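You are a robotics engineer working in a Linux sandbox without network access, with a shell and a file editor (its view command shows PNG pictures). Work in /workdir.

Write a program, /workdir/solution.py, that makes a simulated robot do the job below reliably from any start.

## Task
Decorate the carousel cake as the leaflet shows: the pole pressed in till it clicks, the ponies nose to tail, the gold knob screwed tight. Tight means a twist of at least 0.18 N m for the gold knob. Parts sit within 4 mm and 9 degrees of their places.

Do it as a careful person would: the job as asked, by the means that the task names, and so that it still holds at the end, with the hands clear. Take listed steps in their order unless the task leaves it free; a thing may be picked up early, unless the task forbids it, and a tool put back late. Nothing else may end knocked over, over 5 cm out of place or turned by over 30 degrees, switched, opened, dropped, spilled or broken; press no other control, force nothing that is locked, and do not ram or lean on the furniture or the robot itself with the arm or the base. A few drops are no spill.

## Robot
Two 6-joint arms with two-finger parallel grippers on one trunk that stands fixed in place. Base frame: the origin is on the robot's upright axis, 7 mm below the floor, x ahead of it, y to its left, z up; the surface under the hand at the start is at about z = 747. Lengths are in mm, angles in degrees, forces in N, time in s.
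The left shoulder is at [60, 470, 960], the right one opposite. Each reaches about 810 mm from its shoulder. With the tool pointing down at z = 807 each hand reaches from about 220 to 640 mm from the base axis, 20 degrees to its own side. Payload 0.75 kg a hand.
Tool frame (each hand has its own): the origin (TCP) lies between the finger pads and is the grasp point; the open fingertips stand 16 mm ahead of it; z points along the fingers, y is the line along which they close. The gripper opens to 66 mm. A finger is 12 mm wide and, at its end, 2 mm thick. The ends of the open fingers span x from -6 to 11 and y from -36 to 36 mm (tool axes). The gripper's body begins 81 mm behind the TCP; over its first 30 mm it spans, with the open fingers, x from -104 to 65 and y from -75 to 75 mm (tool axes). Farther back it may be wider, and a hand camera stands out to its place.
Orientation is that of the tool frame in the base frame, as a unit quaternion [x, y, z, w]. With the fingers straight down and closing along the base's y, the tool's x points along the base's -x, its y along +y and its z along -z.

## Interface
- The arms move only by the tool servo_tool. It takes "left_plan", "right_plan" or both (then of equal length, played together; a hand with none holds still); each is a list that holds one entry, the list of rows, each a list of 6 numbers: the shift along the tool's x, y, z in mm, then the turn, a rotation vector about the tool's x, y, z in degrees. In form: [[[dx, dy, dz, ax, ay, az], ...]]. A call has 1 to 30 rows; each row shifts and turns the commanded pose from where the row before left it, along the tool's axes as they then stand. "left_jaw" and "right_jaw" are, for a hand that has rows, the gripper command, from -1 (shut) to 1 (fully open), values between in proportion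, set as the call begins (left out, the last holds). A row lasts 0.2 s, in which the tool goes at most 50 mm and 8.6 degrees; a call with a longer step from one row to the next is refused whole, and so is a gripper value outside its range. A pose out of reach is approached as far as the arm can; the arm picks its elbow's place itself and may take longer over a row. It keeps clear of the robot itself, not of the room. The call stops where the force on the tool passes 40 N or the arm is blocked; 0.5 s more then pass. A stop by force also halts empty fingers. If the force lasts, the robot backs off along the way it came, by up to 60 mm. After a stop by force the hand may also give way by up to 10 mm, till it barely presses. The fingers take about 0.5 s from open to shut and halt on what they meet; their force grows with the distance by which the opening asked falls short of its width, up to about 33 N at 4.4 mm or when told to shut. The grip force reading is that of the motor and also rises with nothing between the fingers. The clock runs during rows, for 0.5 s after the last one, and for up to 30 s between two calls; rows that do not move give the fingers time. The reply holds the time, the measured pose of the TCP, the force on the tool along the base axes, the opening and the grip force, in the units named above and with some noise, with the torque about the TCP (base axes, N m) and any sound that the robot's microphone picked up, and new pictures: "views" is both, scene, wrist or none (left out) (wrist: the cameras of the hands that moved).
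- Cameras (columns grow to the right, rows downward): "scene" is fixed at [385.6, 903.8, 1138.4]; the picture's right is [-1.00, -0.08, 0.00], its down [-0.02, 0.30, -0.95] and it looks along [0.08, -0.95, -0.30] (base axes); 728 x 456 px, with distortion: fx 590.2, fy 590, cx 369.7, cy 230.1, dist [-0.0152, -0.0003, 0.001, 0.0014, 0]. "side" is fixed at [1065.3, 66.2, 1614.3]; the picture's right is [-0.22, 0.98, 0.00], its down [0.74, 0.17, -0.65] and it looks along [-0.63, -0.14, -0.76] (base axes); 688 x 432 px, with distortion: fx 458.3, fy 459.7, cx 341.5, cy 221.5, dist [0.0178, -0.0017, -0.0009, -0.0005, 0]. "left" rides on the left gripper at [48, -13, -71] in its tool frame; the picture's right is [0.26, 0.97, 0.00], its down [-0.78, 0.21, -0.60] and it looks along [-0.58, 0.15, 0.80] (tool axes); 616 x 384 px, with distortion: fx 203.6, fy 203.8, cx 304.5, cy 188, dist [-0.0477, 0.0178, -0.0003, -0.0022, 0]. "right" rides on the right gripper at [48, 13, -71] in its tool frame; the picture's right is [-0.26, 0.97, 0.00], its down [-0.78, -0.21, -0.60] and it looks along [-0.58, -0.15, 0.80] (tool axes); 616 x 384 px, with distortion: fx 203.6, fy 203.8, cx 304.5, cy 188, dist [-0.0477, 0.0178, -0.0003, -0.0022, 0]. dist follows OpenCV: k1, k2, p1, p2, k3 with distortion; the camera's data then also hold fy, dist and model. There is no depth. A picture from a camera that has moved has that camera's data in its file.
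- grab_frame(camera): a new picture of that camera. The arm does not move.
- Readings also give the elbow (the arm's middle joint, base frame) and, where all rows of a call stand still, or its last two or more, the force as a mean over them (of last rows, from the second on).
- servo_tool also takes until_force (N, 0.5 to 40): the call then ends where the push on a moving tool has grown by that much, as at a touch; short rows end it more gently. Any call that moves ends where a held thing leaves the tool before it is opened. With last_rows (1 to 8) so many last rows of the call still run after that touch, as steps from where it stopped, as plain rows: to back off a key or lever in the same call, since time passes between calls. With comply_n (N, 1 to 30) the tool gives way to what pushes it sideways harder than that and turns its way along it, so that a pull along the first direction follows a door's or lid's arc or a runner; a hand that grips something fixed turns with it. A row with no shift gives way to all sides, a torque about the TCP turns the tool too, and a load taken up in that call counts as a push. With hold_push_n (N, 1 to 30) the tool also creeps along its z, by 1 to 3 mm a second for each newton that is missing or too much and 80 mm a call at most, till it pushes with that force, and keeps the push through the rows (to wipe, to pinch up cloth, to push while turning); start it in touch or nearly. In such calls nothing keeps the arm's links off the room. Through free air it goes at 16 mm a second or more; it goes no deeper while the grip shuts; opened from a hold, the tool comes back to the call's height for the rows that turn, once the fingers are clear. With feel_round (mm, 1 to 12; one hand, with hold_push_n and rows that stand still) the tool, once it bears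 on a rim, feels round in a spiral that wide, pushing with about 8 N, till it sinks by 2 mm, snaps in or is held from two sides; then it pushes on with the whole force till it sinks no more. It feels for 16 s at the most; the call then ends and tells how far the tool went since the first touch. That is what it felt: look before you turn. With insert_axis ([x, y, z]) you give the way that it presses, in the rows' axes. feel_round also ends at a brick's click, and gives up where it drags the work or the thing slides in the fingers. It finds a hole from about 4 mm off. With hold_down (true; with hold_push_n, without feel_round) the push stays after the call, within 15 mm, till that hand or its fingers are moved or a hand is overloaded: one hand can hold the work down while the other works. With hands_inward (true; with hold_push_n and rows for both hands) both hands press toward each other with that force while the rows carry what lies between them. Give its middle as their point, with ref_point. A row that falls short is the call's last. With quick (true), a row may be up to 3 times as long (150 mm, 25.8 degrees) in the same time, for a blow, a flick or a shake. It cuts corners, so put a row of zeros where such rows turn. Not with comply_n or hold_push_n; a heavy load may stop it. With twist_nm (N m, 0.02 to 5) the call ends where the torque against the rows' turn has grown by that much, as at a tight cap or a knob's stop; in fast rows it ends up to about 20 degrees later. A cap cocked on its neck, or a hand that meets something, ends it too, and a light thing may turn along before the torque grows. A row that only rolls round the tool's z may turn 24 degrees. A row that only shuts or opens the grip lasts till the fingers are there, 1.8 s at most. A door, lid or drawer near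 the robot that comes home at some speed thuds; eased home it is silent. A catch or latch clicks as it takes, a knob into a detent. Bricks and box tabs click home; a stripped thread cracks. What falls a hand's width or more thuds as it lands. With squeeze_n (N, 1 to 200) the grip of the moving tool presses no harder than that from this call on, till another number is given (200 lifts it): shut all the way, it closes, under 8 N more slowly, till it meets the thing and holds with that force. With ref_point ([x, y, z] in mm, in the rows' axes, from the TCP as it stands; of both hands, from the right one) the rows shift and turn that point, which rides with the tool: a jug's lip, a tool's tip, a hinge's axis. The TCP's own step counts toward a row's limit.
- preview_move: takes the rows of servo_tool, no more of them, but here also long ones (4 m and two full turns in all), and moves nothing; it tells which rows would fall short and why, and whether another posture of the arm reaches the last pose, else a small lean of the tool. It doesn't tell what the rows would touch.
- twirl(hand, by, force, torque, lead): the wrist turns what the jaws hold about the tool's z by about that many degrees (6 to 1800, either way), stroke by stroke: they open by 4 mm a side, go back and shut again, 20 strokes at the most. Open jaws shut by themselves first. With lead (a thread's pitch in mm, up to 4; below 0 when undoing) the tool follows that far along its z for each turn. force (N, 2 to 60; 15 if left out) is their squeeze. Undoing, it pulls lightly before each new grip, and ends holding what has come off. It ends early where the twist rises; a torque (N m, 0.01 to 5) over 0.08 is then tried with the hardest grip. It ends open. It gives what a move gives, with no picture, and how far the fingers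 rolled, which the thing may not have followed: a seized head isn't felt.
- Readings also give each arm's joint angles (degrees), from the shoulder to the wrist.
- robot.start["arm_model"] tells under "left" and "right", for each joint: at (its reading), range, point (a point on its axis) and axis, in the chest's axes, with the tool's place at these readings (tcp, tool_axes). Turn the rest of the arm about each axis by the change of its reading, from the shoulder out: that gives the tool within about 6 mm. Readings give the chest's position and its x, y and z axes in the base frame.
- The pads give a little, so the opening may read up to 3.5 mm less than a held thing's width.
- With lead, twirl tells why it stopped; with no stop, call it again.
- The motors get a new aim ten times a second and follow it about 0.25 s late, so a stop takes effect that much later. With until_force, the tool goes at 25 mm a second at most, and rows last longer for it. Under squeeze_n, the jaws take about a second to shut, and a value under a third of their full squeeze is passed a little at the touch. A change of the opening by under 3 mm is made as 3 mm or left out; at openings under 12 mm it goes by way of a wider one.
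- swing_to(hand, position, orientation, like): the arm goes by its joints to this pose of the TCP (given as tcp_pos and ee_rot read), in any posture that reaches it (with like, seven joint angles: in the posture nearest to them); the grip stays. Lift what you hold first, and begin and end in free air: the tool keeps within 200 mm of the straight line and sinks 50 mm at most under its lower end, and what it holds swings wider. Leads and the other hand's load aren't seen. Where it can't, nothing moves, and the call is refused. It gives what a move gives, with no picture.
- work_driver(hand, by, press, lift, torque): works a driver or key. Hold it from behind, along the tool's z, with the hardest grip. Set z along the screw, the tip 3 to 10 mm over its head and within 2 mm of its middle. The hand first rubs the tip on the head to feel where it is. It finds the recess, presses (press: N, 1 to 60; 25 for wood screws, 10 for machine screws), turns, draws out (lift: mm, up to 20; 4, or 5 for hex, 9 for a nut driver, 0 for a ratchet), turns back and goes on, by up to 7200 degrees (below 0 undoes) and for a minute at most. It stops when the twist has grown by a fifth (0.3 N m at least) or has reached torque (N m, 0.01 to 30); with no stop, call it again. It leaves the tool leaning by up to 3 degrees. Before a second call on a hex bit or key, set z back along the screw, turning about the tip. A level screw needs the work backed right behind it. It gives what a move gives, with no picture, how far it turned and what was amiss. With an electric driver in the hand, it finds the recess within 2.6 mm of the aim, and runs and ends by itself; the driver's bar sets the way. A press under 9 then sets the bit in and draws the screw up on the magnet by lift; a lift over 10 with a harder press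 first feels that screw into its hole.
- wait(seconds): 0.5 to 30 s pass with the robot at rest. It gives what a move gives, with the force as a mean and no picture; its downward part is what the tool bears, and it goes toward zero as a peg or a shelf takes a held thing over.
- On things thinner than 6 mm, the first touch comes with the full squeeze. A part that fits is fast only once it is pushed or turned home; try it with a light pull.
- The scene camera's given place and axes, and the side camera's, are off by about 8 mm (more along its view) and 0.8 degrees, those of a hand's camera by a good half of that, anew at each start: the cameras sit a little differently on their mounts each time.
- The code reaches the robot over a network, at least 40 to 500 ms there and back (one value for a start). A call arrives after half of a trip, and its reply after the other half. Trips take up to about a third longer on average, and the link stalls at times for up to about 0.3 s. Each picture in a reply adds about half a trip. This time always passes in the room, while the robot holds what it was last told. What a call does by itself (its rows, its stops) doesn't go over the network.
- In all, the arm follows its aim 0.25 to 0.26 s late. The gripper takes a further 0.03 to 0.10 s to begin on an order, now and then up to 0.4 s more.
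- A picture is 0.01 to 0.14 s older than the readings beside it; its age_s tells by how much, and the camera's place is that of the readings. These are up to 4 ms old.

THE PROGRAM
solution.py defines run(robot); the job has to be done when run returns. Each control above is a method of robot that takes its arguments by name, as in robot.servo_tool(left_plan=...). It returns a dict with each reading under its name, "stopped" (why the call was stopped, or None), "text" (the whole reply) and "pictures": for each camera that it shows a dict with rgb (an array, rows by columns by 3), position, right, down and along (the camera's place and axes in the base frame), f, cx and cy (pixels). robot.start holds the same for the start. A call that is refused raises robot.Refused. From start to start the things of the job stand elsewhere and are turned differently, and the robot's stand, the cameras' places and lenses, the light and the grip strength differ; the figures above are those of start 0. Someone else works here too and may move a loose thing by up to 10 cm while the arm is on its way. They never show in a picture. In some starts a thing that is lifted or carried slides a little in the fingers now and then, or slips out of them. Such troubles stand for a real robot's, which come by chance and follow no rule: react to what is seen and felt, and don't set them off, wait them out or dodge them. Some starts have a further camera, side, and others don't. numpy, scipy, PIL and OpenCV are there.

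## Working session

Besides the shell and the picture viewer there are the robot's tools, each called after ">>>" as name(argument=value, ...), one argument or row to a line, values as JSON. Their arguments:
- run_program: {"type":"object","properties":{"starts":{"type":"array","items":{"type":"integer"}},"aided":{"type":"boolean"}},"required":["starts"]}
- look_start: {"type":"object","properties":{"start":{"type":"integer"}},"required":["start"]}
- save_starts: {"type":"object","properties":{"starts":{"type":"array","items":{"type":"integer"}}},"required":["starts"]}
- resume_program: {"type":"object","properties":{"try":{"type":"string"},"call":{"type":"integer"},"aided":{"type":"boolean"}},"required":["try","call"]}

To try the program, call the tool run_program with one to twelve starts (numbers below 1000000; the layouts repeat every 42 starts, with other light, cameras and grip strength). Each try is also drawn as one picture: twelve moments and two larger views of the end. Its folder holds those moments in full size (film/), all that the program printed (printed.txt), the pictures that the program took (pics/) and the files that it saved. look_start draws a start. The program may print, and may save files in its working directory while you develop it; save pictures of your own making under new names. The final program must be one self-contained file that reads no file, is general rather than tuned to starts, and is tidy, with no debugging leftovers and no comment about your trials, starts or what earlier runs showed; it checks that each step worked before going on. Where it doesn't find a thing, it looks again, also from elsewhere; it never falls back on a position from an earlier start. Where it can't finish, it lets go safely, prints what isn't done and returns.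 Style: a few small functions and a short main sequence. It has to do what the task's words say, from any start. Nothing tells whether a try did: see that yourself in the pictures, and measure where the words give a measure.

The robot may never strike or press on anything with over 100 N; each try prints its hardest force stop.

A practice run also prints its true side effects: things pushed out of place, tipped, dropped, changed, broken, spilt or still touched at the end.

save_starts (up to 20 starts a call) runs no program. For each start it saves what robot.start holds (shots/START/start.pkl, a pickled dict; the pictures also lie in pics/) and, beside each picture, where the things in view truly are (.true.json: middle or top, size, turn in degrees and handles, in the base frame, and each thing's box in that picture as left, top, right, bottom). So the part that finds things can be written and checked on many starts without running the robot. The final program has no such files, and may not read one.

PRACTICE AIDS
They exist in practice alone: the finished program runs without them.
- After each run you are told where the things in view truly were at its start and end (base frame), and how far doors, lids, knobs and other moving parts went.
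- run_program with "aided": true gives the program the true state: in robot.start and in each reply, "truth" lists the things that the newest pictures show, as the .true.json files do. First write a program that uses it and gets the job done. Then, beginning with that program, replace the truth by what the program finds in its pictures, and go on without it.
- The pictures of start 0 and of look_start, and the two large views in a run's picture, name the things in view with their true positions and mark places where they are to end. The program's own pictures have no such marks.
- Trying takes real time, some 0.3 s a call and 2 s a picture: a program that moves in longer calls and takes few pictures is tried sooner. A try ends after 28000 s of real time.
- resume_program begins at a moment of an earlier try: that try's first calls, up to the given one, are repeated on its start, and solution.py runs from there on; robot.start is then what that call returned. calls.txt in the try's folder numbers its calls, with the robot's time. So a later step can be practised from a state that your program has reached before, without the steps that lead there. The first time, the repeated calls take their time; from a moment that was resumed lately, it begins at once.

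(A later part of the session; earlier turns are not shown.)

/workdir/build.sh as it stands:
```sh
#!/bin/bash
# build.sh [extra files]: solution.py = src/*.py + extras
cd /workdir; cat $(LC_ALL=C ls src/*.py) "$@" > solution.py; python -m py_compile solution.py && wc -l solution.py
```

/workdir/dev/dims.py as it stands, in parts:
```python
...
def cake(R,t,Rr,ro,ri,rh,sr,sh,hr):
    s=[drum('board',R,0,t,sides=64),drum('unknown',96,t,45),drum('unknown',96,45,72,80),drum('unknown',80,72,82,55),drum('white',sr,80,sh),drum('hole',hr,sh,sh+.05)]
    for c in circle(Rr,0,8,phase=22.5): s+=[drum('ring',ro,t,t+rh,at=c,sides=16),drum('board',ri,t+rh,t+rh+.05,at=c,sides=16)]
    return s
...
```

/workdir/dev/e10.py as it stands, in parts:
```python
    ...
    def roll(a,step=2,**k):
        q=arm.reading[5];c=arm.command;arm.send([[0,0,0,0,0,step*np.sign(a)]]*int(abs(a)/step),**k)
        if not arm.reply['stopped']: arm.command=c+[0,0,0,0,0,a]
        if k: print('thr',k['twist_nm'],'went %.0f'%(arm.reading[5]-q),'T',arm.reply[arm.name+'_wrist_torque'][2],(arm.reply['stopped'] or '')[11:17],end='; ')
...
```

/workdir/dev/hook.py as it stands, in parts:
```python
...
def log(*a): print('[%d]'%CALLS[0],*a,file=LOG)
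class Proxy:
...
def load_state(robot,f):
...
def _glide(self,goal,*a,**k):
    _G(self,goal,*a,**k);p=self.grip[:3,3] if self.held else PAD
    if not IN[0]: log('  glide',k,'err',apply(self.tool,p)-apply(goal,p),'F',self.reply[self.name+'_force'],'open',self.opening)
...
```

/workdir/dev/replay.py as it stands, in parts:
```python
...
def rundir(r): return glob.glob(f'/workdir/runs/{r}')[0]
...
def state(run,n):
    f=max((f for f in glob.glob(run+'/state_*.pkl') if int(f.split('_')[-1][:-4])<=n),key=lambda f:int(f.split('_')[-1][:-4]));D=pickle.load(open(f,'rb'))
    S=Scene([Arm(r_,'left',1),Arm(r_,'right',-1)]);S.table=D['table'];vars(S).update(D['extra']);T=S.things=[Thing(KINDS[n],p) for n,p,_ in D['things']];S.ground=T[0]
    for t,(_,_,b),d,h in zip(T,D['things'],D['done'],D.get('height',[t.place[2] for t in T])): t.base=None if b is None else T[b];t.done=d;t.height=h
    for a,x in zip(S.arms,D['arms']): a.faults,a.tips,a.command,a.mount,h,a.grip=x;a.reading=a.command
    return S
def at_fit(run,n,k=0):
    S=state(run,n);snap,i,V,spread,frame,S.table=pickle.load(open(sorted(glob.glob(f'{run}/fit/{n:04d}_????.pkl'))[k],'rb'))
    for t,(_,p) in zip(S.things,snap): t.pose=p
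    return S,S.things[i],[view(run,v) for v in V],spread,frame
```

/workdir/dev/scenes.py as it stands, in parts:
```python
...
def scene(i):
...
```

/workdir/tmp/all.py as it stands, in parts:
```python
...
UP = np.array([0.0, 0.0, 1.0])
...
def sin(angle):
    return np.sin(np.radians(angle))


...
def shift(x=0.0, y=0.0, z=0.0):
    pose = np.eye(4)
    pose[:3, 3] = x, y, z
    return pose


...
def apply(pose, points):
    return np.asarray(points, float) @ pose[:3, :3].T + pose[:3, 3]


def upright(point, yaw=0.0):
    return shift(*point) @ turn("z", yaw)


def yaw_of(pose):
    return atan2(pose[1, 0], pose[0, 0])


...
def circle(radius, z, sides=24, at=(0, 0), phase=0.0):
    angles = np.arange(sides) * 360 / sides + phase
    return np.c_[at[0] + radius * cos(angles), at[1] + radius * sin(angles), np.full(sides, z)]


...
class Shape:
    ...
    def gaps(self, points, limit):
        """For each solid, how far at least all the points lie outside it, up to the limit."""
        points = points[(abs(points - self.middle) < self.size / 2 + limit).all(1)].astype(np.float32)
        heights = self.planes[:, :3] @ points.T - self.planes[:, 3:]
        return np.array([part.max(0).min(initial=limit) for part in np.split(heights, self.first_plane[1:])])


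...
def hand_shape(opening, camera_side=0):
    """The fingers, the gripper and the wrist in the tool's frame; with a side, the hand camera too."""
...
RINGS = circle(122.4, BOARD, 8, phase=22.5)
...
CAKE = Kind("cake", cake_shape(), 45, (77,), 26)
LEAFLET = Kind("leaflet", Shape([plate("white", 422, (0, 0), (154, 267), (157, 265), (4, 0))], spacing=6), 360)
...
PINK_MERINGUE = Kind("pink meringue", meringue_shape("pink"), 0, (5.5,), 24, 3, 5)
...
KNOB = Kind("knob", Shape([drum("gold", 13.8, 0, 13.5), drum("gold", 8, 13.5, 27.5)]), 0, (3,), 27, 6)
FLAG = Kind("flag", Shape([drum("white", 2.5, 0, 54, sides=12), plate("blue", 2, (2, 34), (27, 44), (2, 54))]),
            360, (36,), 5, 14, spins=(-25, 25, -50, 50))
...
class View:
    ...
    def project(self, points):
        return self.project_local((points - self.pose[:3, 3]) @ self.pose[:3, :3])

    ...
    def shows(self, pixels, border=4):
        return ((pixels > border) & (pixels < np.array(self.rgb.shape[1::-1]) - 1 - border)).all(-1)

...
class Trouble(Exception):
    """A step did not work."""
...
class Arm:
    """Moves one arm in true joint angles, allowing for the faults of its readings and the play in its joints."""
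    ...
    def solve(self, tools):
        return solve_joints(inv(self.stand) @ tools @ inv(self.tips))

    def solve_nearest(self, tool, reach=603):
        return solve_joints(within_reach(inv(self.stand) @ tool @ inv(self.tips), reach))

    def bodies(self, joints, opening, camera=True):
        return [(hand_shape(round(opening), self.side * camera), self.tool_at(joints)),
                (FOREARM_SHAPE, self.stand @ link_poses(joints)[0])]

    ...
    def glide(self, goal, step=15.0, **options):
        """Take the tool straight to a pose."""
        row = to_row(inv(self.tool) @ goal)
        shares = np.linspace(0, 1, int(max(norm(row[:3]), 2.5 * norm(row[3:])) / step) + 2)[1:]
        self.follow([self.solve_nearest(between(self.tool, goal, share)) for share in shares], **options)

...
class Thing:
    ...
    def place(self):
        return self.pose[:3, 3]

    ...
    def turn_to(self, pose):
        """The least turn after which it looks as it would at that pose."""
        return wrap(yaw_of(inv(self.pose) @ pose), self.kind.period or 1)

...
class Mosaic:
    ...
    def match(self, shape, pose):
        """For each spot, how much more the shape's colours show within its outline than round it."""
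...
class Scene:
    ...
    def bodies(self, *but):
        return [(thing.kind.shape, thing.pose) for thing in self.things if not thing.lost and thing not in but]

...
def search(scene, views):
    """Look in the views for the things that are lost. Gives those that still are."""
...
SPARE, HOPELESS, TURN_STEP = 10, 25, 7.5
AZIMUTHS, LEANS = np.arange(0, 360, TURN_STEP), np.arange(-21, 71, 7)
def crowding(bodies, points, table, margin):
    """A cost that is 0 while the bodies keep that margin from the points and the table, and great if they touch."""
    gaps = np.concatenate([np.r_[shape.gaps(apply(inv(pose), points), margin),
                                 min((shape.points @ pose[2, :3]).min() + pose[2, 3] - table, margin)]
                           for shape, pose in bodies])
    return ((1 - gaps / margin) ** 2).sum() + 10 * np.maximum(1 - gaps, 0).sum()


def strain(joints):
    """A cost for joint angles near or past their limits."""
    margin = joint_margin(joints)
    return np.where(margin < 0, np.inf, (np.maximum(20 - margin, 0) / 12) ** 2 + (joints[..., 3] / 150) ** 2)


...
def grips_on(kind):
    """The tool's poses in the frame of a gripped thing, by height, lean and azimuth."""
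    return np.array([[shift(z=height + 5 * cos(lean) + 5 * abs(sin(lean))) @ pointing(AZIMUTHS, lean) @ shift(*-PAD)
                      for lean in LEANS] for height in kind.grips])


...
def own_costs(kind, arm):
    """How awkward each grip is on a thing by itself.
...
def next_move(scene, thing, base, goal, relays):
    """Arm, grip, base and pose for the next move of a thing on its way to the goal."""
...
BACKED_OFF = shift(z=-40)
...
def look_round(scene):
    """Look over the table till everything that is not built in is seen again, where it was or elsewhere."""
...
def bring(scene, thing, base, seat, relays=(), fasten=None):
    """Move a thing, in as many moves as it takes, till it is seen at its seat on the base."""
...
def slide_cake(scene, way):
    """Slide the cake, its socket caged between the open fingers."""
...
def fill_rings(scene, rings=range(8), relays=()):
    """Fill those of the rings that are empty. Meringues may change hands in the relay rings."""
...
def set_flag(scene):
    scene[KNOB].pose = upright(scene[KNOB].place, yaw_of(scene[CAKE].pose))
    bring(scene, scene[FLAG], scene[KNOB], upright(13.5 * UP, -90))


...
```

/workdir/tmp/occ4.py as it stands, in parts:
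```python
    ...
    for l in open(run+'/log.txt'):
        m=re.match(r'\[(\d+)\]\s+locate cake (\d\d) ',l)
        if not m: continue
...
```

View /workdir/tmp/a.png

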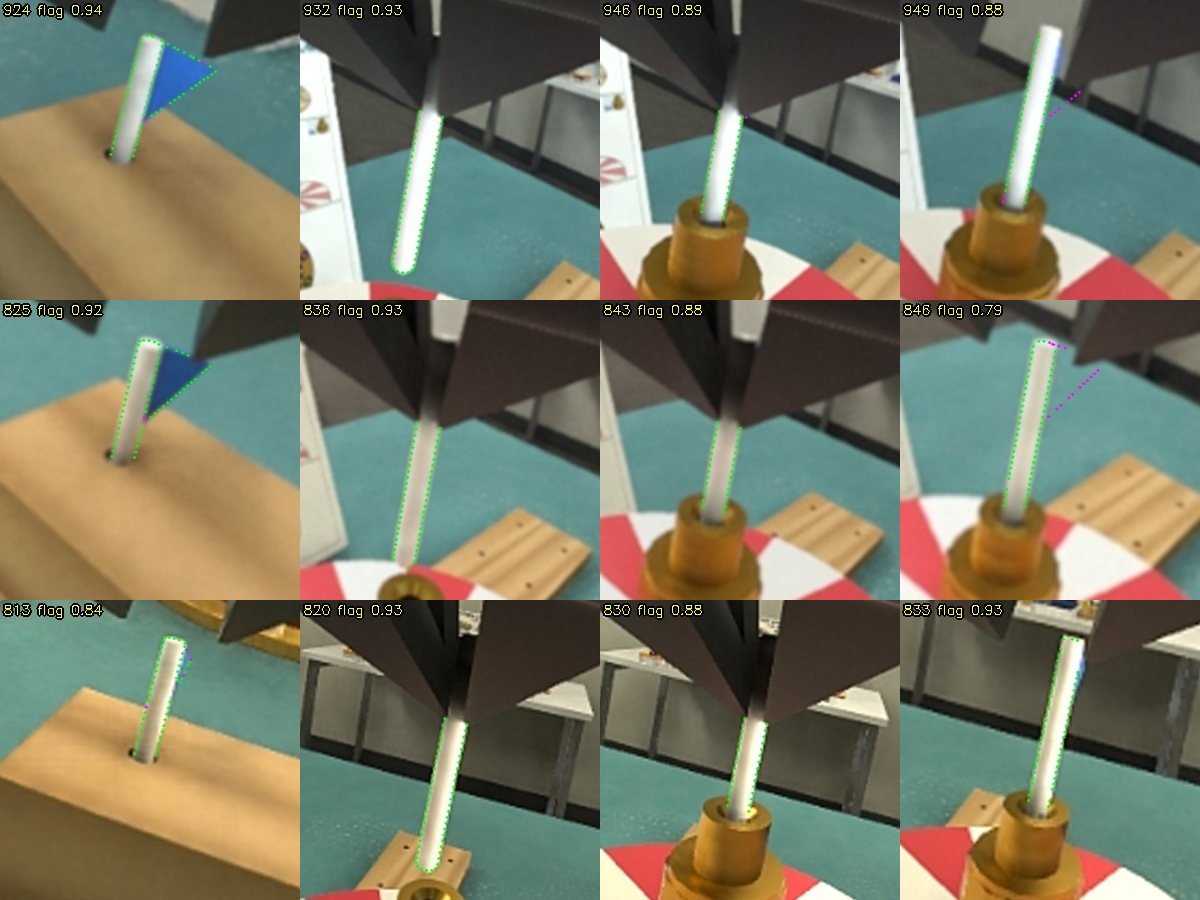

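```bash
cd /workdir && cat > tmp/oc.py <<'E'
import sys,re;sys.path.insert(0,'.')
from dev.replay import *
np.set_printoptions(precision=1,linewidth=250)
a=Arm(r_,'left',1);C=own_costs(FLAG,a)[0];G=grips_on(FLAG)[0];cl=FLAG.shape.cloud;sd=cl[norm(cl[:,:2],axis=1)>5]
for l in (7,9,10,12):
    print(LEANS[l],np.roll(C[l],8)[:17],C[l][21:28]);print('   ',np.array([crowding([(hand_shape(5),g)],sd,-np.inf,1) for g in np.roll(G[l],8,0)[:17]]).round())
E
python tmp/oc.py; ./lg '050*108' 120 200 zzz | grep -v "locate.* 20 \|settle" | cut -c1-140 | head -32; n=$(grep "48 N" runs/050_start112/log.txt | head -1 | sed 's/^\[\([0-9]*\).*/\1/');  ./lg '050*112' $((n-16)) $((n+3)) zzz | cut -c1-140
```

```text
28 [26.9 16.2  5.7  2.8  2.6  2.5  2.3  0.2  0.2  0.3  2.5  2.6  2.7  2.9  5.7 16.1 26.9] [3.2 2.7 2.4 0.2 2.6 2.9 3.3]
    [51. 46. 38. 29. 22. 16. 10.  2.  0.  2. 10. 16. 22. 29. 38. 46. 51.]
42 [11.8  2.9  2.8  0.6  0.5  0.4  0.4  0.3  0.4  0.4  0.5  0.6  0.6  0.7  2.8  3.  11.8] [18.6  3.   2.5  0.4  2.7  3.1 18.7]
    [26. 17. 10.  4.  0.  0.  0.  0.  0.  0.  0.  0.  0.  4. 10. 17. 26.]
49 [5.4 1.  0.8 0.7 0.6 0.6 0.5 0.5 0.5 0.5 0.6 0.7 0.8 0.8 0.9 1.  5.3] [24.6  3.3  2.7  0.5  2.9  3.5 24.7]
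    [13.  6.  1.  0.  0.  0.  0.  0.  0.  0.  0.  0.  0.  0.  1.  6. 13.]
63 [4.  1.3 1.2 1.2 1.1 1.  0.8 0.8 0.8 0.7 0.7 0.8 0.8 1.  1.1 1.2 4. ] [39.5  5.7  2.9  0.7  3.   5.8 39.6]
    [0. 0. 0. 0. 0. 0. 0. 0. 0. 0. 0. 0. 0. 0. 0. 0. 0.]
[129] locate cake 1 seen 0.8 d [0.5 0.4 -0.7] dtilt 0.0 at [502.9 18.9 736.6] tilt 0.0 yaw -4.2
[134] glide {} err [10.8 6.0 1.1] F [12.7, -8.0, -4.8] open 38.6
[135] glide {} err [12.7 8.5 2.9] F [16.0, -9.2, -3.1] open 38.6
[136] glide {} err [9.4 6.9 3.2] F [9.7, -2.6, -2.7] open 38.6
[137] glide {} err [6.0 2.3 3.8] F [13.3, -5.3, -0.6] open 38.4
[138] glide {} err [4.9 -0.3 4.4] F [12.1, -5.6, -0.9] open 38.4
[139] glide {} err [2.1 -0.9 4.5] F [12.0, -5.1, 1.3] open 38.0
[140] glide {} err [1.7 -1.5 4.3] F [11.0, -4.1, -0.6] open 38.0
[141] glide {} err [1.8 -0.4 4.1] F [10.7, -6.1, 2.0] open 38.0
[142] glide {} err [-5.7 -2.3 0.7] F [-1.5, 5.8, 7.6] open 37.8
[143] REPLY servo_tool {'heard': 'thud'} None
[144] glide {} err [-15.4 -4.8 -8.3] F [5.8, -7.3, -3.5] open 38.0
[145] glide {} err [-9.4 -1.0 -5.5] F [3.1, -1.9, -3.9] open 38.0
[146] locate cake 1 seen 0.7 d [-1.2 -8.8 -0.2] dtilt 0.0 at [346.7 5.1 736.4] tilt 0.0 yaw -3.7
[146] CAKE at [346.7 5.1 736.4]
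[146] PLAN pink meringue 2 cost 18.9 left lean 49 h 13 from [302. -210. 738.] to cake [463. 45. 748.] turn -41
[146] PLAN pink meringue 7 cost 12.2 right lean 7 h 11 from [302. -210. 738.] to robot's plinth [278. -196. 737.] turn -120
[149] locate pink meringue 1 seen 0.8 d [-0.8 -1.0 0.2] dtilt 0.0 at [301.3 -211.1 738.0] tilt 0.0 yaw -0.0
[155] grasp opening 23.1
[156] glide {} err [-1.2 -2.7 -2.8] F [-1.6, -1.2, -5.9] open 23.1
[160] locate pink meringue 1 seen 0.4 d [0.3 0.1 0.0] dtilt 0.5 at [279.3 -195.4 750.0] tilt 0.9 yaw -119.7
[164] glide {'push': 0.5} err [0.4 0.3 0.9] F [-2.6, -3.7, 6.8] open 22.7
[166] glide {} err [-0.9 -0.8 -0.8] F [-0.1, -0.8, -5.4] open 33.6
[167] locate pink meringue 1 seen 0.9 d [-0.1 0.8 0.1] dtilt 0.0 at [277.8 -195.1 737.5] tilt 0.0 yaw -120.0
[167] moved pink meringue [-0.6 -0.5 0.1 -0. 0. -0.]
[167] PLAN pink meringue 2 cost 9.0 left lean 42 h 13 from [278. -195. 738.] to cake [463. 45. 748.] turn -26
[167] PLAN pink meringue 7 cost 9.0 left lean 42 h 13 from [278. -195. 738.] to cake [463. 45. 748.] turn -26
[170] locate pink meringue 1 seen 0.9 d [2.2 2.5 -0.0] dtilt 0.0 at [280.0 -192.5 737.4] tilt 0.0 yaw -120.0
[177] grasp opening 23.1
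[178] glide {} err [0.7 -0.9 -1.1] F [8.7, -17.5, -7.4] open 23.1
[182] locate pink meringue 1 seen 0.8 d [0.1 -1.8 0.1] dtilt 0.4 at [461.8 40.8 763.7] tilt 0.3 yaw -146.4
[182] locate cake 1 seen 0.7 d [0.2 -0.6 -0.4] dtilt 0.0 at [346.9 4.5 737.0] tilt 0.0 yaw -3.1
[374] glide {} err [-1.3 -0.7 -0.5] F [-18.2, 9.0, 1.1] open 37.5
[375] glide {} err [4.9 1.2 -0.4] F [13.3, -14.5, -5.2] open 37.0
[377] glide {} err [13.6 10.7 1.4] F [14.4, -10.7, -3.8] open 36.8
[378] glide {} err [5.8 7.8 -1.8] F [-1.3, -0.4, -6.3] open 36.8
[379] locate cake 1 seen 0.9 d [0.6 0.3 -0.0] dtilt 0.0 at [492.0 0.3 732.5] tilt 0.0 yaw -1.9
[379] CAKE at [492.0 0.3 732.5]
[379] PLAN pink meringue 2 cost 313.1 right lean 49 h 13 from [753. -300. 734.] to cake [449. 115. 745.] turn 28
[379] PLAN pink meringue 5 cost 11.3 right lean 49 h 13 from [753. -300. 734.] to robot's plinth [314. -4. 733.] turn 82
[382] locate pink meringue 1 seen 0.7 d [-0.0 -0.3 0.0] dtilt 0.0 at [753.4 -300.4 734.0] tilt 0.0 yaw 0.0
[389] settle 2.5 calls 7 err [14.1 -17.4 20.8]
[390] REPLY servo_tool {'stops so far': '1, the hardest at 48 N', 'stopped in row 3 (right hand)': 'the force on the tool passed its limit a
[390] TROUBLE the right arm stopped in row 3 (right hand): the force on the tool passed its limit at 48 N (the readings are from after the s
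[391] REPLY servo_tool {'stops so far': '1, the hardest at 48 N'} None
[392] REPLY servo_tool {'stops so far': '1, the hardest at 48 N'} None
[393] REPLY servo_tool {'stops so far': '1, the hardest at 48 N'} None
```

```bash
cd /workdir && ./lg '050*112' 393 480 zzz | grep -v "locate.* 20 \|REPLY" | cut -c1-140 | head -12; cat > tmp/p8.py <<'E'
import sys,re;sys.path.insert(0,'.')
from dev.replay import *
run=rundir('050*112');S=state(run,379);cake=S[CAKE]
t=min([t for t in S.things if t.kind is PINK_MERINGUE and not t.done],key=lambda t:t.place[1])
arm,grip,base,pose=next_move(S,t,cake,cake.pose@shift(*RINGS[2]),[])
print(S[LEAFLET].place,yaw_of(S[LEAFLET].pose))
for b in (-40,-20,0):
    T=t.pose@grip@shift(z=b);j=arm.solve_nearest(T);print(T[:3,3],T[:3,2],j,[(x.kind.name,round(float(g))) for x in S.things if x is not t and (g:=min(s.gaps(apply(inv(p)@x.pose,x.kind.shape.cloud),200).min() for s,p in arm.bodies(j,36)))<40])
cv2.imwrite('tmp/a.png',cv2.resize(cv2.imread(run+'/view/0382.png'),None,fx=1.5,fy=1.5))
E
python tmp/p8.py; grep "^3[89][0-9] " runs/050_start112/calls.txt | sed -n '3p;11p'; ls runs/050_start112/film
```

```text
[434] PLAN pink meringue 2 cost 310.9 right lean 49 h 13 from [753. -300. 734.] to cake [448. 115. 745.] turn 6
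[434] PLAN pink meringue 5 cost 14.2 right lean 49 h 13 from [753. -300. 734.] to robot's plinth [314. -4. 733.] turn 67
[436] locate pink meringue 1 seen 0.8 d [-0.8 -0.0 0.5] dtilt 0.0 at [752.5 -300.0 734.6] tilt 0.0 yaw 0.0
[441] settle 2.5 calls 5 err [-0.5 -0.8 -1.8]
[448] settle 1 calls 7 err [0.8 -0.2 0.9]
[449] grasp opening 22.3
[450] glide {} err [0.1 0.6 -3.3] F [15.9, 1.3, -8.6] open 22.3
[452] settle 3 calls 1 err [2.1 -1.4 -1.9]
[453] locate pink meringue 1 seen 0.8 d [0.8 1.5 -0.6] dtilt 0.5 at [317.2 -4.4 741.5] tilt 0.5 yaw 67.3
[458] settle 0.9 calls 5 err [0.2 -0.1 -0.6]
[459] glide {'push': 0.5} err [1.3 -0.7 0.6] F [-3.9, -5.6, 6.0] open 22.3
[461] glide {} err [-0.2 2.5 1.9] F [4.7, 6.1, -7.7] open 34.3
[748.59 -40.65 734.9 ] -2.5884516306506864
[ 716.78 -304.94  781.75] [ 0.75  0.1  -0.66] [ 16.02  55.11  69.33 -43.43   9.4   48.63] [('leaflet', 33), ('rack', 18), ('pink pony', 37), ('white pony', 37), ('pink pony', 26), ('white pony', 13), ('pink pony', -9), ('white pony', 6)]
[ 731.74 -302.97  768.63] [ 0.75  0.1  -0.66] [ 15.78  59.62  62.68 -35.17  10.93  40.11] [('leaflet', 27), ('rack', 10), ('pink pony', 24), ('white pony', 13), ('pink pony', -2), ('white pony', 12)]
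[ 746.71 -301.    755.51] [ 0.75  0.1  -0.66] [ 15.56  64.59  54.99 -27.83  13.16  32.48] [('leaflet', 20), ('rack', 5), ('pink pony', 25), ('white pony', 17), ('pink pony', 7), ('white pony', 22)]
382 867.5 s grab_frame
390 880.2 s servo_tool
00_0s.png
01_54s.png
02_144s.png
03_245s.png
04_404s.png
05_629s.png
06_871s.png
07_1140s.png
08_1412s.png
09_1741s.png
10_2141s.png
11_2527s.png
```

View /workdir/tmp/a.png

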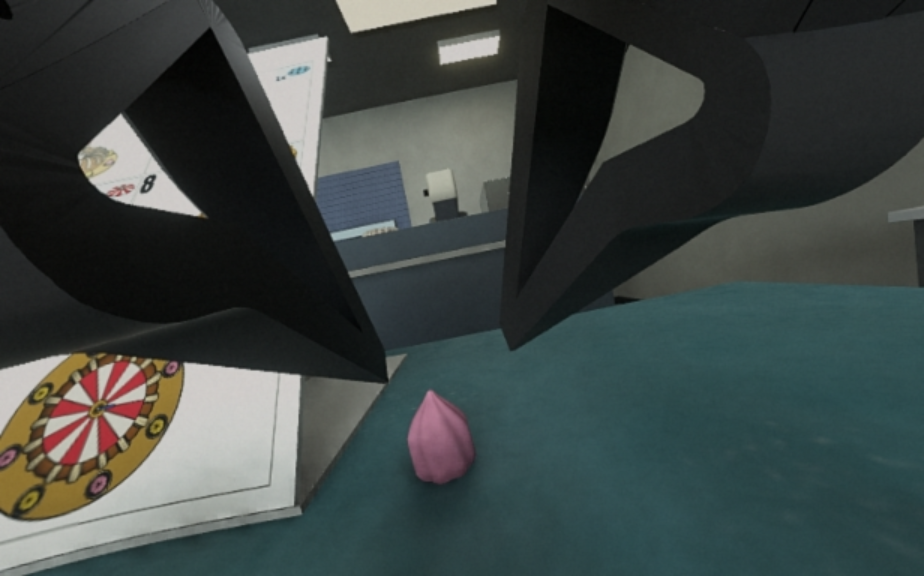

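```bash
cd /workdir && python - <<'E'
import sys;sys.path.insert(0,'.')
from dev.ed import sub
sub('src/i_*','''BACKED_OFF = shift(z=-40)
''','')
sub('src/g_*','''PAD = np.array([2.25, 0.0, 11.0])
''','''PAD, BACKED_OFF = np.array([2.25, 0.0, 11.0]), shift(z=-40)
''')
sub('src/g_*','''    joints, points = arm.solve(tools), points[norm(points - pose[:3, 3], axis=1) < 400]
    costs = np.maximum(strain(joints), strain(arm.solve(shift(z=rise) @ tools)))
''','''    points = points[norm(points - pose[:3, 3], axis=1) < 400]
    stages = arm.solve(tools), arm.solve(tools @ BACKED_OFF)
    costs = np.maximum(strain(stages[0]), strain(arm.solve(shift(z=rise) @ tools)))
''')
sub('src/g_*','''        costs[index] += crowding(arm.bodies(joints[index], thing.kind.width + SPARE), points, scene.table, 12)
''','''        costs[index] += np.nanmax([crowding(arm.bodies(joints[index], thing.kind.width + SPARE), points, scene.table, 12)
                                   for joints in stages])
''')
sub('src/g_*','''    return costs - costs.min() + (''','''    if kind is FLAG:   # its pennant has to lie straight between the fingers
        costs += 30 * abs(sin(AZIMUTHS))
    return costs - costs.min() + (''')
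sub('src/d_*','''            if stop:
                self.command = self.reading
                if "torque" in stop:
                    return
                self.snags.append(self.tool)
                raise Trouble(f"the {self.name} arm {stop}")
''','''            if "torque" in stop:
                self.command = self.reading
                return
            if stop:
                self.give_up(stop)

    def give_up(self, reason):
        self.command = self.reading
        self.snags.append(self.tool)
        raise Trouble(f"the {self.name} arm {reason}")
''')
sub('src/d_*','''        for _ in range(7):
            if norm((apply(goal, point) - apply(self.tool, point)) * [1, 1, 0.5]) < tolerance:
                break
            self.glide(goal)
''','''        for attempt in range(7):
            error = norm((apply(goal, point) - apply(self.tool, point)) * [1, 1, 0.5])
            if error < tolerance:
                break
            if error > 15 and attempt > 2:
                self.give_up("is held back")
            self.glide(goal)
''')
sub('src/j_*','''def set_flag(scene):
    scene[KNOB].pose = upright(scene[KNOB].place, yaw_of(scene[CAKE].pose))
    bring(scene, scene[FLAG], scene[KNOB], upright(13.5 * UP, -90))


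def recheck_meringues(scene):
    look_round(scene)
    fill_rings(scene)
''','''def set_flag(scene):
    """Set the flag, and turn it till a look from all round shows it pointing as in the leaflet."""
    knob, flag, seat = scene[KNOB], scene[FLAG], upright(13.5 * UP, -90)
    for slack in (4, 5, 6, 8):
        knob.pose = upright(knob.place, yaw_of(scene[CAKE].pose))
        bring(scene, flag, knob, seat)
        look_round(scene)
        if abs(flag.turn_to(scene[CAKE].pose @ seat)) < slack:
            return
    raise Trouble("the flag points the wrong way")
''')
sub('src/j_*','set_flag, recheck_meringues]','set_flag, fill_rings]')
E
grep -h "settle" runs/04[579]*/log.txt runs/050*/log.txt | python -c "
import sys,re,numpy as np
R=np.array([np.linalg.norm(np.array(re.search(r'err \[(.*?)\]',l)[1].split(),float)*[1,1,.5]) for l in sys.stdin]);print(len(R),np.sort(R)[-12:].round(1))"
cat > solution.py <<'E'
def run(robot):
    r=robot.grab_frame(camera='scene')
    print([(t['name'][:6],t['centre'],t['yaw'],t['tilt']) for t in r['truth'] if 'pink mer' in t['name'] or 'cake' in t['name']])
E
```

```text
4081 [ 3.   3.   3.   3.   3.   3.   3.   3.1  3.3  4.4 15.6 24.8]
```

>>> resume_program(
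  try="050_start108",
  call=138,
  aided=true,
)

```text
start 108: the program ran to its end; ended at 270 s after 1 calls; force stops 0; side effects: fair cake is still touched; picture: runs/051_start108/film.png
truly, at the start (base frame, mm): carousel ring cake middle [503.0, 16.0, 783.0], turned -94.0 degrees; carousel deck middle [637.0, 260.0, 746.0], turned -94.0 degrees; carousel barrel middle [400.0, -378.0, 774.0], turned 107.0 degrees; white sugar pony middle [601.0, -210.0, 783.0], turned -106.0 degrees; pink sugar pony middle [526.0, -269.0, 783.0], turned -106.0 degrees; white sugar pony middle [558.0, -360.0, 783.0], turned -106.0 degrees; pink sugar pony middle [580.0, -285.0, 783.0], turned -106.0 degrees; white sugar pony middle [504.0, -344.0, 783.0], turned -106.0 degrees; pink sugar pony middle [547.0, -194.0, 783.0], turned -106.0 degrees; striped canopy middle [417.0, 277.0, 756.0], turned -101.0 degrees; blue flag middle [694.0, 423.0, 770.0], turned -70.0 degrees; pink meringue middle [389.0, -174.0, 752.0], turned 2.0 degrees; yellow meringue middle [293.0, -382.0, 752.0], turned -5.0 degrees; pink meringue middle [448.0, -291.0, 752.0], turned 168.0 degrees; yellow meringue middle [445.0, -208.0, 752.0], turned 71.0 degrees; pink meringue middle [407.0, -260.0, 752.0], turned 105.0 degrees
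truly, at the end (base frame, mm): carousel ring cake middle [416.0, 1.0, 783.0], turned -94.0 degrees; carousel deck middle [637.0, 260.0, 746.0], turned -94.0 degrees; carousel barrel middle [400.0, -378.0, 774.0], turned 107.0 degrees; white sugar pony middle [601.0, -210.0, 783.0], turned -106.0 degrees; pink sugar pony middle [526.0, -269.0, 783.0], turned -106.0 degrees; white sugar pony middle [558.0, -360.0, 783.0], turned -106.0 degrees; pink sugar pony middle [580.0, -285.0, 783.0], turned -106.0 degrees; white sugar pony middle [504.0, -344.0, 783.0], turned -106.0 degrees; pink sugar pony middle [547.0, -194.0, 783.0], turned -106.0 degrees; striped canopy middle [417.0, 277.0, 756.0], turned -101.0 degrees; blue flag middle [694.0, 423.0, 770.0], turned -70.0 degrees; pink meringue middle [302.0, -39.0, 764.0], turned -145.0 degrees; yellow meringue middle [293.0, -382.0, 752.0], turned -5.0 degrees; pink meringue middle [448.0, -291.0, 752.0], turned 168.0 degrees; yellow meringue middle [362.0, -109.0, 764.0], turned 172.0 degrees; pink meringue middle [407.0, -260.0, 752.0], turned 105.0 degrees
[('carous', [416.0, 1.0, 783.0], -94.0, 0), ('pink m', [302.0, -39.0, 764.0], -145.0, 0), ('pink m', [448.0, -291.0, 752.0], 168.0, 0), ('pink m', [407.0, -260.0, 752.0], 105.0, 0)]
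```

>>> resume_program(
  try="050_start108",
  call=142,
  aided=true,
)

```text
start 108: the program ran to its end; ended at 276 s after 1 calls; force stops 0; side effects: fair meringue on the floor; fair cake is still touched; picture: runs/052_start108/film.png
truly, at the start (base frame, mm): carousel ring cake middle [503.0, 16.0, 783.0], turned -94.0 degrees; carousel deck middle [637.0, 260.0, 746.0], turned -94.0 degrees; carousel barrel middle [400.0, -378.0, 774.0], turned 107.0 degrees; white sugar pony middle [601.0, -210.0, 783.0], turned -106.0 degrees; pink sugar pony middle [526.0, -269.0, 783.0], turned -106.0 degrees; white sugar pony middle [558.0, -360.0, 783.0], turned -106.0 degrees; pink sugar pony middle [580.0, -285.0, 783.0], turned -106.0 degrees; white sugar pony middle [504.0, -344.0, 783.0], turned -106.0 degrees; pink sugar pony middle [547.0, -194.0, 783.0], turned -106.0 degrees; striped canopy middle [417.0, 277.0, 756.0], turned -101.0 degrees; blue flag middle [694.0, 423.0, 770.0], turned -70.0 degrees; pink meringue middle [389.0, -174.0, 752.0], turned 2.0 degrees; yellow meringue middle [293.0, -382.0, 752.0], turned -5.0 degrees; pink meringue middle [448.0, -291.0, 752.0], turned 168.0 degrees; yellow meringue middle [445.0, -208.0, 752.0], turned 71.0 degrees; pink meringue middle [407.0, -260.0, 752.0], turned 105.0 degrees
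truly, at the end (base frame, mm): carousel ring cake middle [353.0, 0.0, 783.0], turned -93.0 degrees; carousel deck middle [637.0, 260.0, 746.0], turned -94.0 degrees; carousel barrel middle [400.0, -378.0, 774.0], turned 107.0 degrees; white sugar pony middle [601.0, -210.0, 783.0], turned -106.0 degrees; pink sugar pony middle [526.0, -269.0, 783.0], turned -106.0 degrees; white sugar pony middle [558.0, -360.0, 783.0], turned -106.0 degrees; pink sugar pony middle [580.0, -285.0, 783.0], turned -106.0 degrees; white sugar pony middle [504.0, -344.0, 783.0], turned -106.0 degrees; pink sugar pony middle [547.0, -194.0, 783.0], turned -106.0 degrees; striped canopy middle [417.0, 277.0, 756.0], turned -101.0 degrees; blue flag middle [694.0, 423.0, 770.0], turned -70.0 degrees; pink meringue middle [254.0, -78.0, 760.0], turned -148.0 degrees; yellow meringue middle [293.0, -382.0, 752.0], turned -5.0 degrees; pink meringue middle [448.0, -291.0, 752.0], turned 168.0 degrees; yellow meringue middle [300.0, -110.0, 764.0], turned 174.0 degrees; pink meringue middle [407.0, -260.0, 752.0], turned 105.0 degrees
[('carous', [353.0, 0.0, 783.0], -93.0, 2), ('pink m', [255.0, -73.0, 761.0], -146.0, 113), ('pink m', [448.0, -291.0, 752.0], 168.0, 0), ('pink m', [407.0, -260.0, 752.0], 105.0, 0)]
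```

```bash
cd /workdir && python -c "
import cv2
a=cv2.imread('runs/052_start108/film.png');print(a.shape);cv2.imwrite('tmp/a.png',a[-400:])"; cat > solution.py <<'E'
def run(robot):
    r=robot.grab_frame(camera='scene')
    print([(t['name'][:6],t['centre'],t['yaw'],t['tilt']) for t in r['truth'] if 'pink mer' in t['name'] or 'cake' in t['name']][:2],{k:v for k,v in robot.start.items() if 'tcp' in k or 'rot' in k})
E
```

```text
(1000, 1280, 3)
```

View /workdir/tmp/a.png

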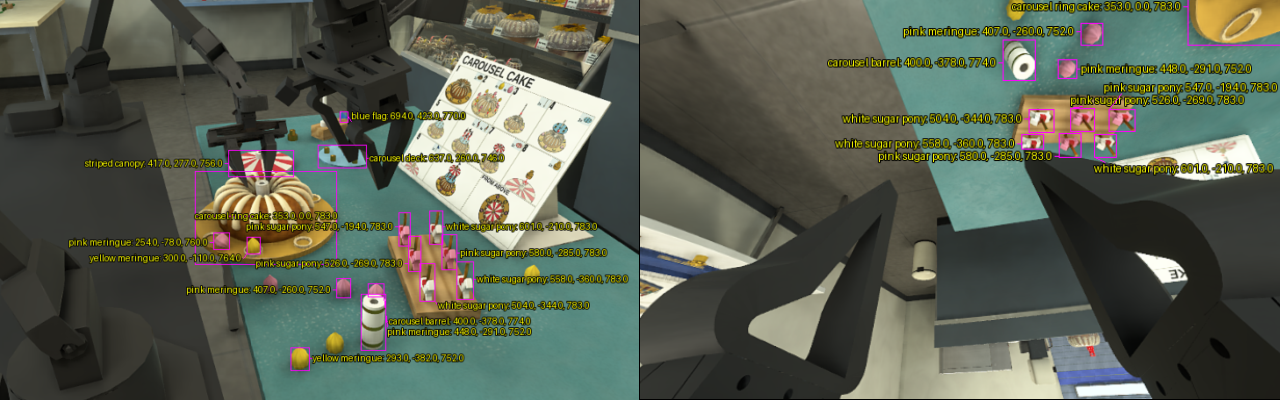

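>>> resume_program(
  try="050_start108",
  call=141,
  aided=true,
)

```text
start 108: the program ran to its end; ended at 275 s after 1 calls; force stops 0; side effects: fair cake is still touched; fair meringue does not stay where it was left; fair meringue does not stay where it was left; fair cake does not stay where it was left; picture: runs/053_start108/film.png
truly, at the start (base frame, mm): carousel ring cake middle [503.0, 16.0, 783.0], turned -94.0 degrees; carousel deck middle [637.0, 260.0, 746.0], turned -94.0 degrees; carousel barrel middle [400.0, -378.0, 774.0], turned 107.0 degrees; white sugar pony middle [601.0, -210.0, 783.0], turned -106.0 degrees; pink sugar pony middle [526.0, -269.0, 783.0], turned -106.0 degrees; white sugar pony middle [558.0, -360.0, 783.0], turned -106.0 degrees; pink sugar pony middle [580.0, -285.0, 783.0], turned -106.0 degrees; white sugar pony middle [504.0, -344.0, 783.0], turned -106.0 degrees; pink sugar pony middle [547.0, -194.0, 783.0], turned -106.0 degrees; striped canopy middle [417.0, 277.0, 756.0], turned -101.0 degrees; blue flag middle [694.0, 423.0, 770.0], turned -70.0 degrees; pink meringue middle [389.0, -174.0, 752.0], turned 2.0 degrees; yellow meringue middle [293.0, -382.0, 752.0], turned -5.0 degrees; pink meringue middle [448.0, -291.0, 752.0], turned 168.0 degrees; yellow meringue middle [445.0, -208.0, 752.0], turned 71.0 degrees; pink meringue middle [407.0, -260.0, 752.0], turned 105.0 degrees
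truly, at the end (base frame, mm): carousel ring cake middle [354.0, 0.0, 783.0], turned -93.0 degrees; carousel deck middle [637.0, 260.0, 746.0], turned -94.0 degrees; carousel barrel middle [400.0, -378.0, 774.0], turned 107.0 degrees; white sugar pony middle [601.0, -210.0, 783.0], turned -106.0 degrees; pink sugar pony middle [526.0, -269.0, 783.0], turned -106.0 degrees; white sugar pony middle [558.0, -360.0, 783.0], turned -106.0 degrees; pink sugar pony middle [580.0, -285.0, 783.0], turned -106.0 degrees; white sugar pony middle [504.0, -344.0, 783.0], turned -106.0 degrees; pink sugar pony middle [547.0, -194.0, 783.0], turned -106.0 degrees; striped canopy middle [417.0, 277.0, 756.0], turned -101.0 degrees; blue flag middle [694.0, 423.0, 770.0], turned -70.0 degrees; pink meringue middle [246.0, -40.0, 767.0], turned -146.0 degrees; yellow meringue middle [293.0, -382.0, 752.0], turned -5.0 degrees; pink meringue middle [448.0, -291.0, 752.0], turned 168.0 degrees; yellow meringue middle [301.0, -111.0, 764.0], turned 174.0 degrees; pink meringue middle [407.0, -260.0, 752.0], turned 105.0 degrees
[('carous', [354.0, 0.0, 783.0], -93.0, 1), ('pink m', [246.0, -39.0, 767.0], -146.0, 14)] {'left_tcp_pos': [346.9, 16.1, 840.4], 'left_ee_rot': [0.65, 0.691, -0.219, 0.227], 'right_tcp_pos': [336.2, -469.5, 1060.8], 'right_ee_rot': [0.053, 0.991, 0.016, 0.125]}
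```

```bash
cd /workdir && cat > solution.py <<'E'
import numpy as np
from scipy.spatial.transform import Rotation as R
def run(robot):
    def show(r):
        print(r['t'],r['left_tcp_pos'][0],*[(*map(int,t['centre']),t['tilt'],*map(int,t['foot_top_z'][:1])) for t in r['truth'] if 'pink mer' in t['name'] or 'cake' in t['name']][:2])
    d=R.from_quat(robot.start['left_ee_rot']).inv().apply([-1,0,0])
    for s in (0,0,4,4,4,4,4,0,0,0):
        show(robot.servo_tool(left_plan=[[[*(d*s),0,0,0]]],views='scene'))
E
```

```text
(no output)
```

>>> resume_program(
  try="050_start108",
  call=140,
  aided=true,
)

```text
start 108: the program ran to its end; ended at 282 s after 10 calls; force stops 0; side effects: fair cake is still touched; picture: runs/054_start108/film.png
truly, at the start (base frame, mm): carousel ring cake middle [503.0, 16.0, 783.0], turned -94.0 degrees; carousel deck middle [637.0, 260.0, 746.0], turned -94.0 degrees; carousel barrel middle [400.0, -378.0, 774.0], turned 107.0 degrees; white sugar pony middle [601.0, -210.0, 783.0], turned -106.0 degrees; pink sugar pony middle [526.0, -269.0, 783.0], turned -106.0 degrees; white sugar pony middle [558.0, -360.0, 783.0], turned -106.0 degrees; pink sugar pony middle [580.0, -285.0, 783.0], turned -106.0 degrees; white sugar pony middle [504.0, -344.0, 783.0], turned -106.0 degrees; pink sugar pony middle [547.0, -194.0, 783.0], turned -106.0 degrees; striped canopy middle [417.0, 277.0, 756.0], turned -101.0 degrees; blue flag middle [694.0, 423.0, 770.0], turned -70.0 degrees; pink meringue middle [389.0, -174.0, 752.0], turned 2.0 degrees; yellow meringue middle [293.0, -382.0, 752.0], turned -5.0 degrees; pink meringue middle [448.0, -291.0, 752.0], turned 168.0 degrees; yellow meringue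 middle [445.0, -208.0, 752.0], turned 71.0 degrees; pink meringue middle [407.0, -260.0, 752.0], turned 105.0 degrees
truly, at the end (base frame, mm): carousel ring cake middle [353.0, 0.0, 784.0], turned -93.0 degrees; carousel deck middle [637.0, 260.0, 746.0], turned -94.0 degrees; carousel barrel middle [400.0, -378.0, 774.0], turned 107.0 degrees; white sugar pony middle [601.0, -210.0, 783.0], turned -106.0 degrees; pink sugar pony middle [526.0, -269.0, 783.0], turned -106.0 degrees; white sugar pony middle [558.0, -360.0, 783.0], turned -106.0 degrees; pink sugar pony middle [580.0, -285.0, 783.0], turned -106.0 degrees; white sugar pony middle [504.0, -344.0, 783.0], turned -106.0 degrees; pink sugar pony middle [547.0, -194.0, 783.0], turned -106.0 degrees; striped canopy middle [417.0, 277.0, 756.0], turned -101.0 degrees; blue flag middle [694.0, 423.0, 770.0], turned -70.0 degrees; pink meringue middle [251.0, -43.0, 761.0], turned -87.0 degrees; yellow meringue middle [293.0, -382.0, 752.0], turned -5.0 degrees; pink meringue middle [448.0, -291.0, 752.0], turned 168.0 degrees; yellow meringue middle [303.0, -110.0, 765.0], turned 168.0 degrees; pink meringue middle [407.0, -260.0, 752.0], turned 105.0 degrees
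274.4 364.5 (372, -1, 783, 1, 735) (260, -41, 764, 3, 749)
275.3 362.8 (372, -1, 783, 2, 734) (261, -42, 763, 0, 749)
276.1 359.8 (369, -1, 783, 2, 733) (259, -42, 763, 1, 748)
277.0 357.1 (367, -1, 783, 2, 733) (257, -41, 763, 0, 748)
277.9 353.7 (363, 0, 783, 2, 734) (253, -41, 764, 0, 749)
278.8 350.0 (360, 0, 783, 2, 733) (252, -41, 768, 8, 752)
279.6 346.0 (356, 0, 783, 2, 733) (252, -43, 762, 91, 747)
280.5 344.4 (355, 0, 784, 2, 732) (252, -44, 761, 90, 747)
281.4 343.3 (354, 0, 784, 2, 732) (251, -44, 761, 90, 747)
282.3 342.5 (353, 0, 784, 2, 732) (251, -43, 761, 91, 747)
```

```bash
cd /workdir && cat > tmp/ed2.py <<'E'
import sys,re;sys.path.insert(0,'.')
from dev.replay import *
run=rundir('050*108');N=[int(m[1]) for l in open(run+'/log.txt') if (m:=re.match(r'\[(\d+)\]\s+locate cake (\d\d) ',l))];print(N)
S,_,V,_,_=at_fit(run,N[1]);p=np.array([240,-41,750.]);I=[]
for v in sorted(V,key=lambda v:norm(v.pose[:3,3]-p)):
    c=v.project(p)
    if v.shows(c,10):
        k=norm(v.pose[:3,3]-p)/170
        im=cv2.warpAffine(v.rgb[...,::-1],np.array([[-k,0,160+k*c[0]],[0,-k,160+k*c[1]]]),(320,320),flags=cv2.INTER_CUBIC);cv2.circle(im,(160,160),3,(0,0,255),1);I.append(im)
I=(I+[0*I[0]]*4)[:4];f=cv2.imread(sorted(glob.glob('runs/054*/pics/*scene.png'))[-1]);f=cv2.resize(f[170:340,150:430],None,fx=3,fy=3,interpolation=cv2.INTER_CUBIC)
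cv2.imwrite('tmp/a.png',np.vstack([np.hstack(I[:3]),np.pad(f,((0,0),(0,120),(0,0)))]))
for r in sorted(glob.glob('runs/04[579]*')+glob.glob('runs/050*')):
    S=state(r,46);s=S.spots;C=[np.array(l.split('[')[2].strip(']\n').split(),float) for l in open(r+'/log.txt') if 'CAKE at' in l]
    e=s[abs(s[:,1]-C[0][1]+40)<13,0].min()-32;print(r[5:].replace('start',''),(C[0][:2]+[-113,-47]).round().astype(int),int(e),end='; ')
E
python tmp/ed2.py
```

```text
[126, 237, 279, 321]
045_25 [230  57] 234; 045_29 [230 -53] 246; 045_42 [233 -46] 222; 045_43 [ 235 -131] 246; 045_45 [237 -38] 210; 045_46 [ 288 -226] 222; 045_47 [ 259 -193] 174; 045_48 [ 235 -148] 258; 047_12609 [ 265 -198] 222; 047_16810 [ 270 -202] 246; 047_21011 [238 -46] 222; 047_25212 [231 -26] 234; 047_29413 [ 290 -225] 186; 047_33616 [236 -36] 186; 047_4207 [ 244 -172] 210; 047_8408 [ 235 -130] 210; 049_56 [ 230 -151] 210; 049_59 [ 222 -155] 270; 049_84 [235 -58] 234; 049_85 [ 234 -132] 246; 049_86 [ 315 -257] 222; 049_87 [228 -46] 258; 049_88 [ 286 -227] 222; 049_89 [ 259 -192] 210; 050_103 [ 234 -162] 198; 050_104 [231 -39] 246; 050_105 [ 234 -163] 210; 050_106 [ 254 -187] 222; 050_107 [230  42] 246; 050_108 [234 -42] 258; 050_110 [ 266 -193] 210; 050_111 [ 232 -163] 222; 050_112 [231 -52] 282; 050_84 [233 -39] 234; 050_86 [ 307 -250] 222; 
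```

View /workdir/tmp/a.png

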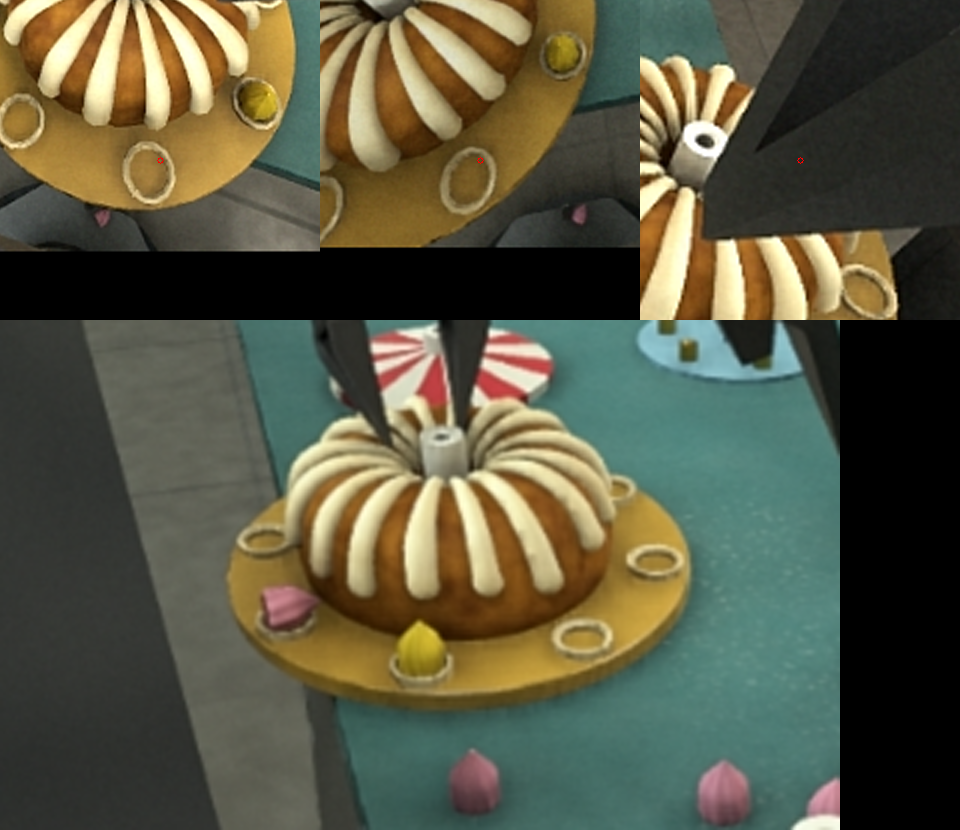

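```bash
cd /workdir && cat > dev/slide_test.py <<'E'

def run(robot):
    P=Proxy(robot);S=load_state(P,'/workdir/runs/050_start108/state_126.pkl');out=[]
    def glide(self,goal,step=15,**k):
        _glide(self,goal,step,**k)
        if step==5:
            T=P.grab_frame(camera='scene')['truth'];c=[t for t in T if 'cake' in t['name']][0]
            M=[t for t in T if 'mering' in t['name'] and norm(np.subtract(t['centre'],c['centre']))<150]
            out.append('%d:%d'%(c['centre'][0],c['tilt'])+''.join('/%d'%t['tilt'] for t in M if t['tilt']));log('CAKE',c,M)
    Arm.glide=glide
    for h,d in ((62,125),(77,125),(62,160),(77,160)):
        CAKE.grips=(h,);grips_on.cache_clear();own_costs.cache_clear()
        for x in (503-d,503):
            out.clear()
            try: slide_cake(S,np.array([x,10,S[CAKE].place[2]])-S[CAKE].place)
            except Trouble as t: out.append(str(t)[:40])
            print(h,*out)
E
./build.sh dev/hook.py dev/slide_test.py; grep -h "PLAN.*meringue [3-9]" runs/04[579]*/log.txt runs/050*/log.txt | grep -c plinth; for r in runs/04[579]* runs/050*; do python - $r <<'E'
import sys,re
L=[l for l in open(sys.argv[1]+'/log.txt') if re.search('(PLAN|moved|DONE).*meringue',l)]
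print(sum('to cake' in a and 'moved' in b and 'PLAN' in c for a,b,c in zip(L,L[1:],L[2:])),end=' ')
E
done
```

```text
1823 solution.py
68
0 1 0 0 0 0 0 0 0 0 0 1 0 2 0 0 0 0 0 0 0 0 0 0 0 0 0 0 0 0 0 0 0 1 0 
```

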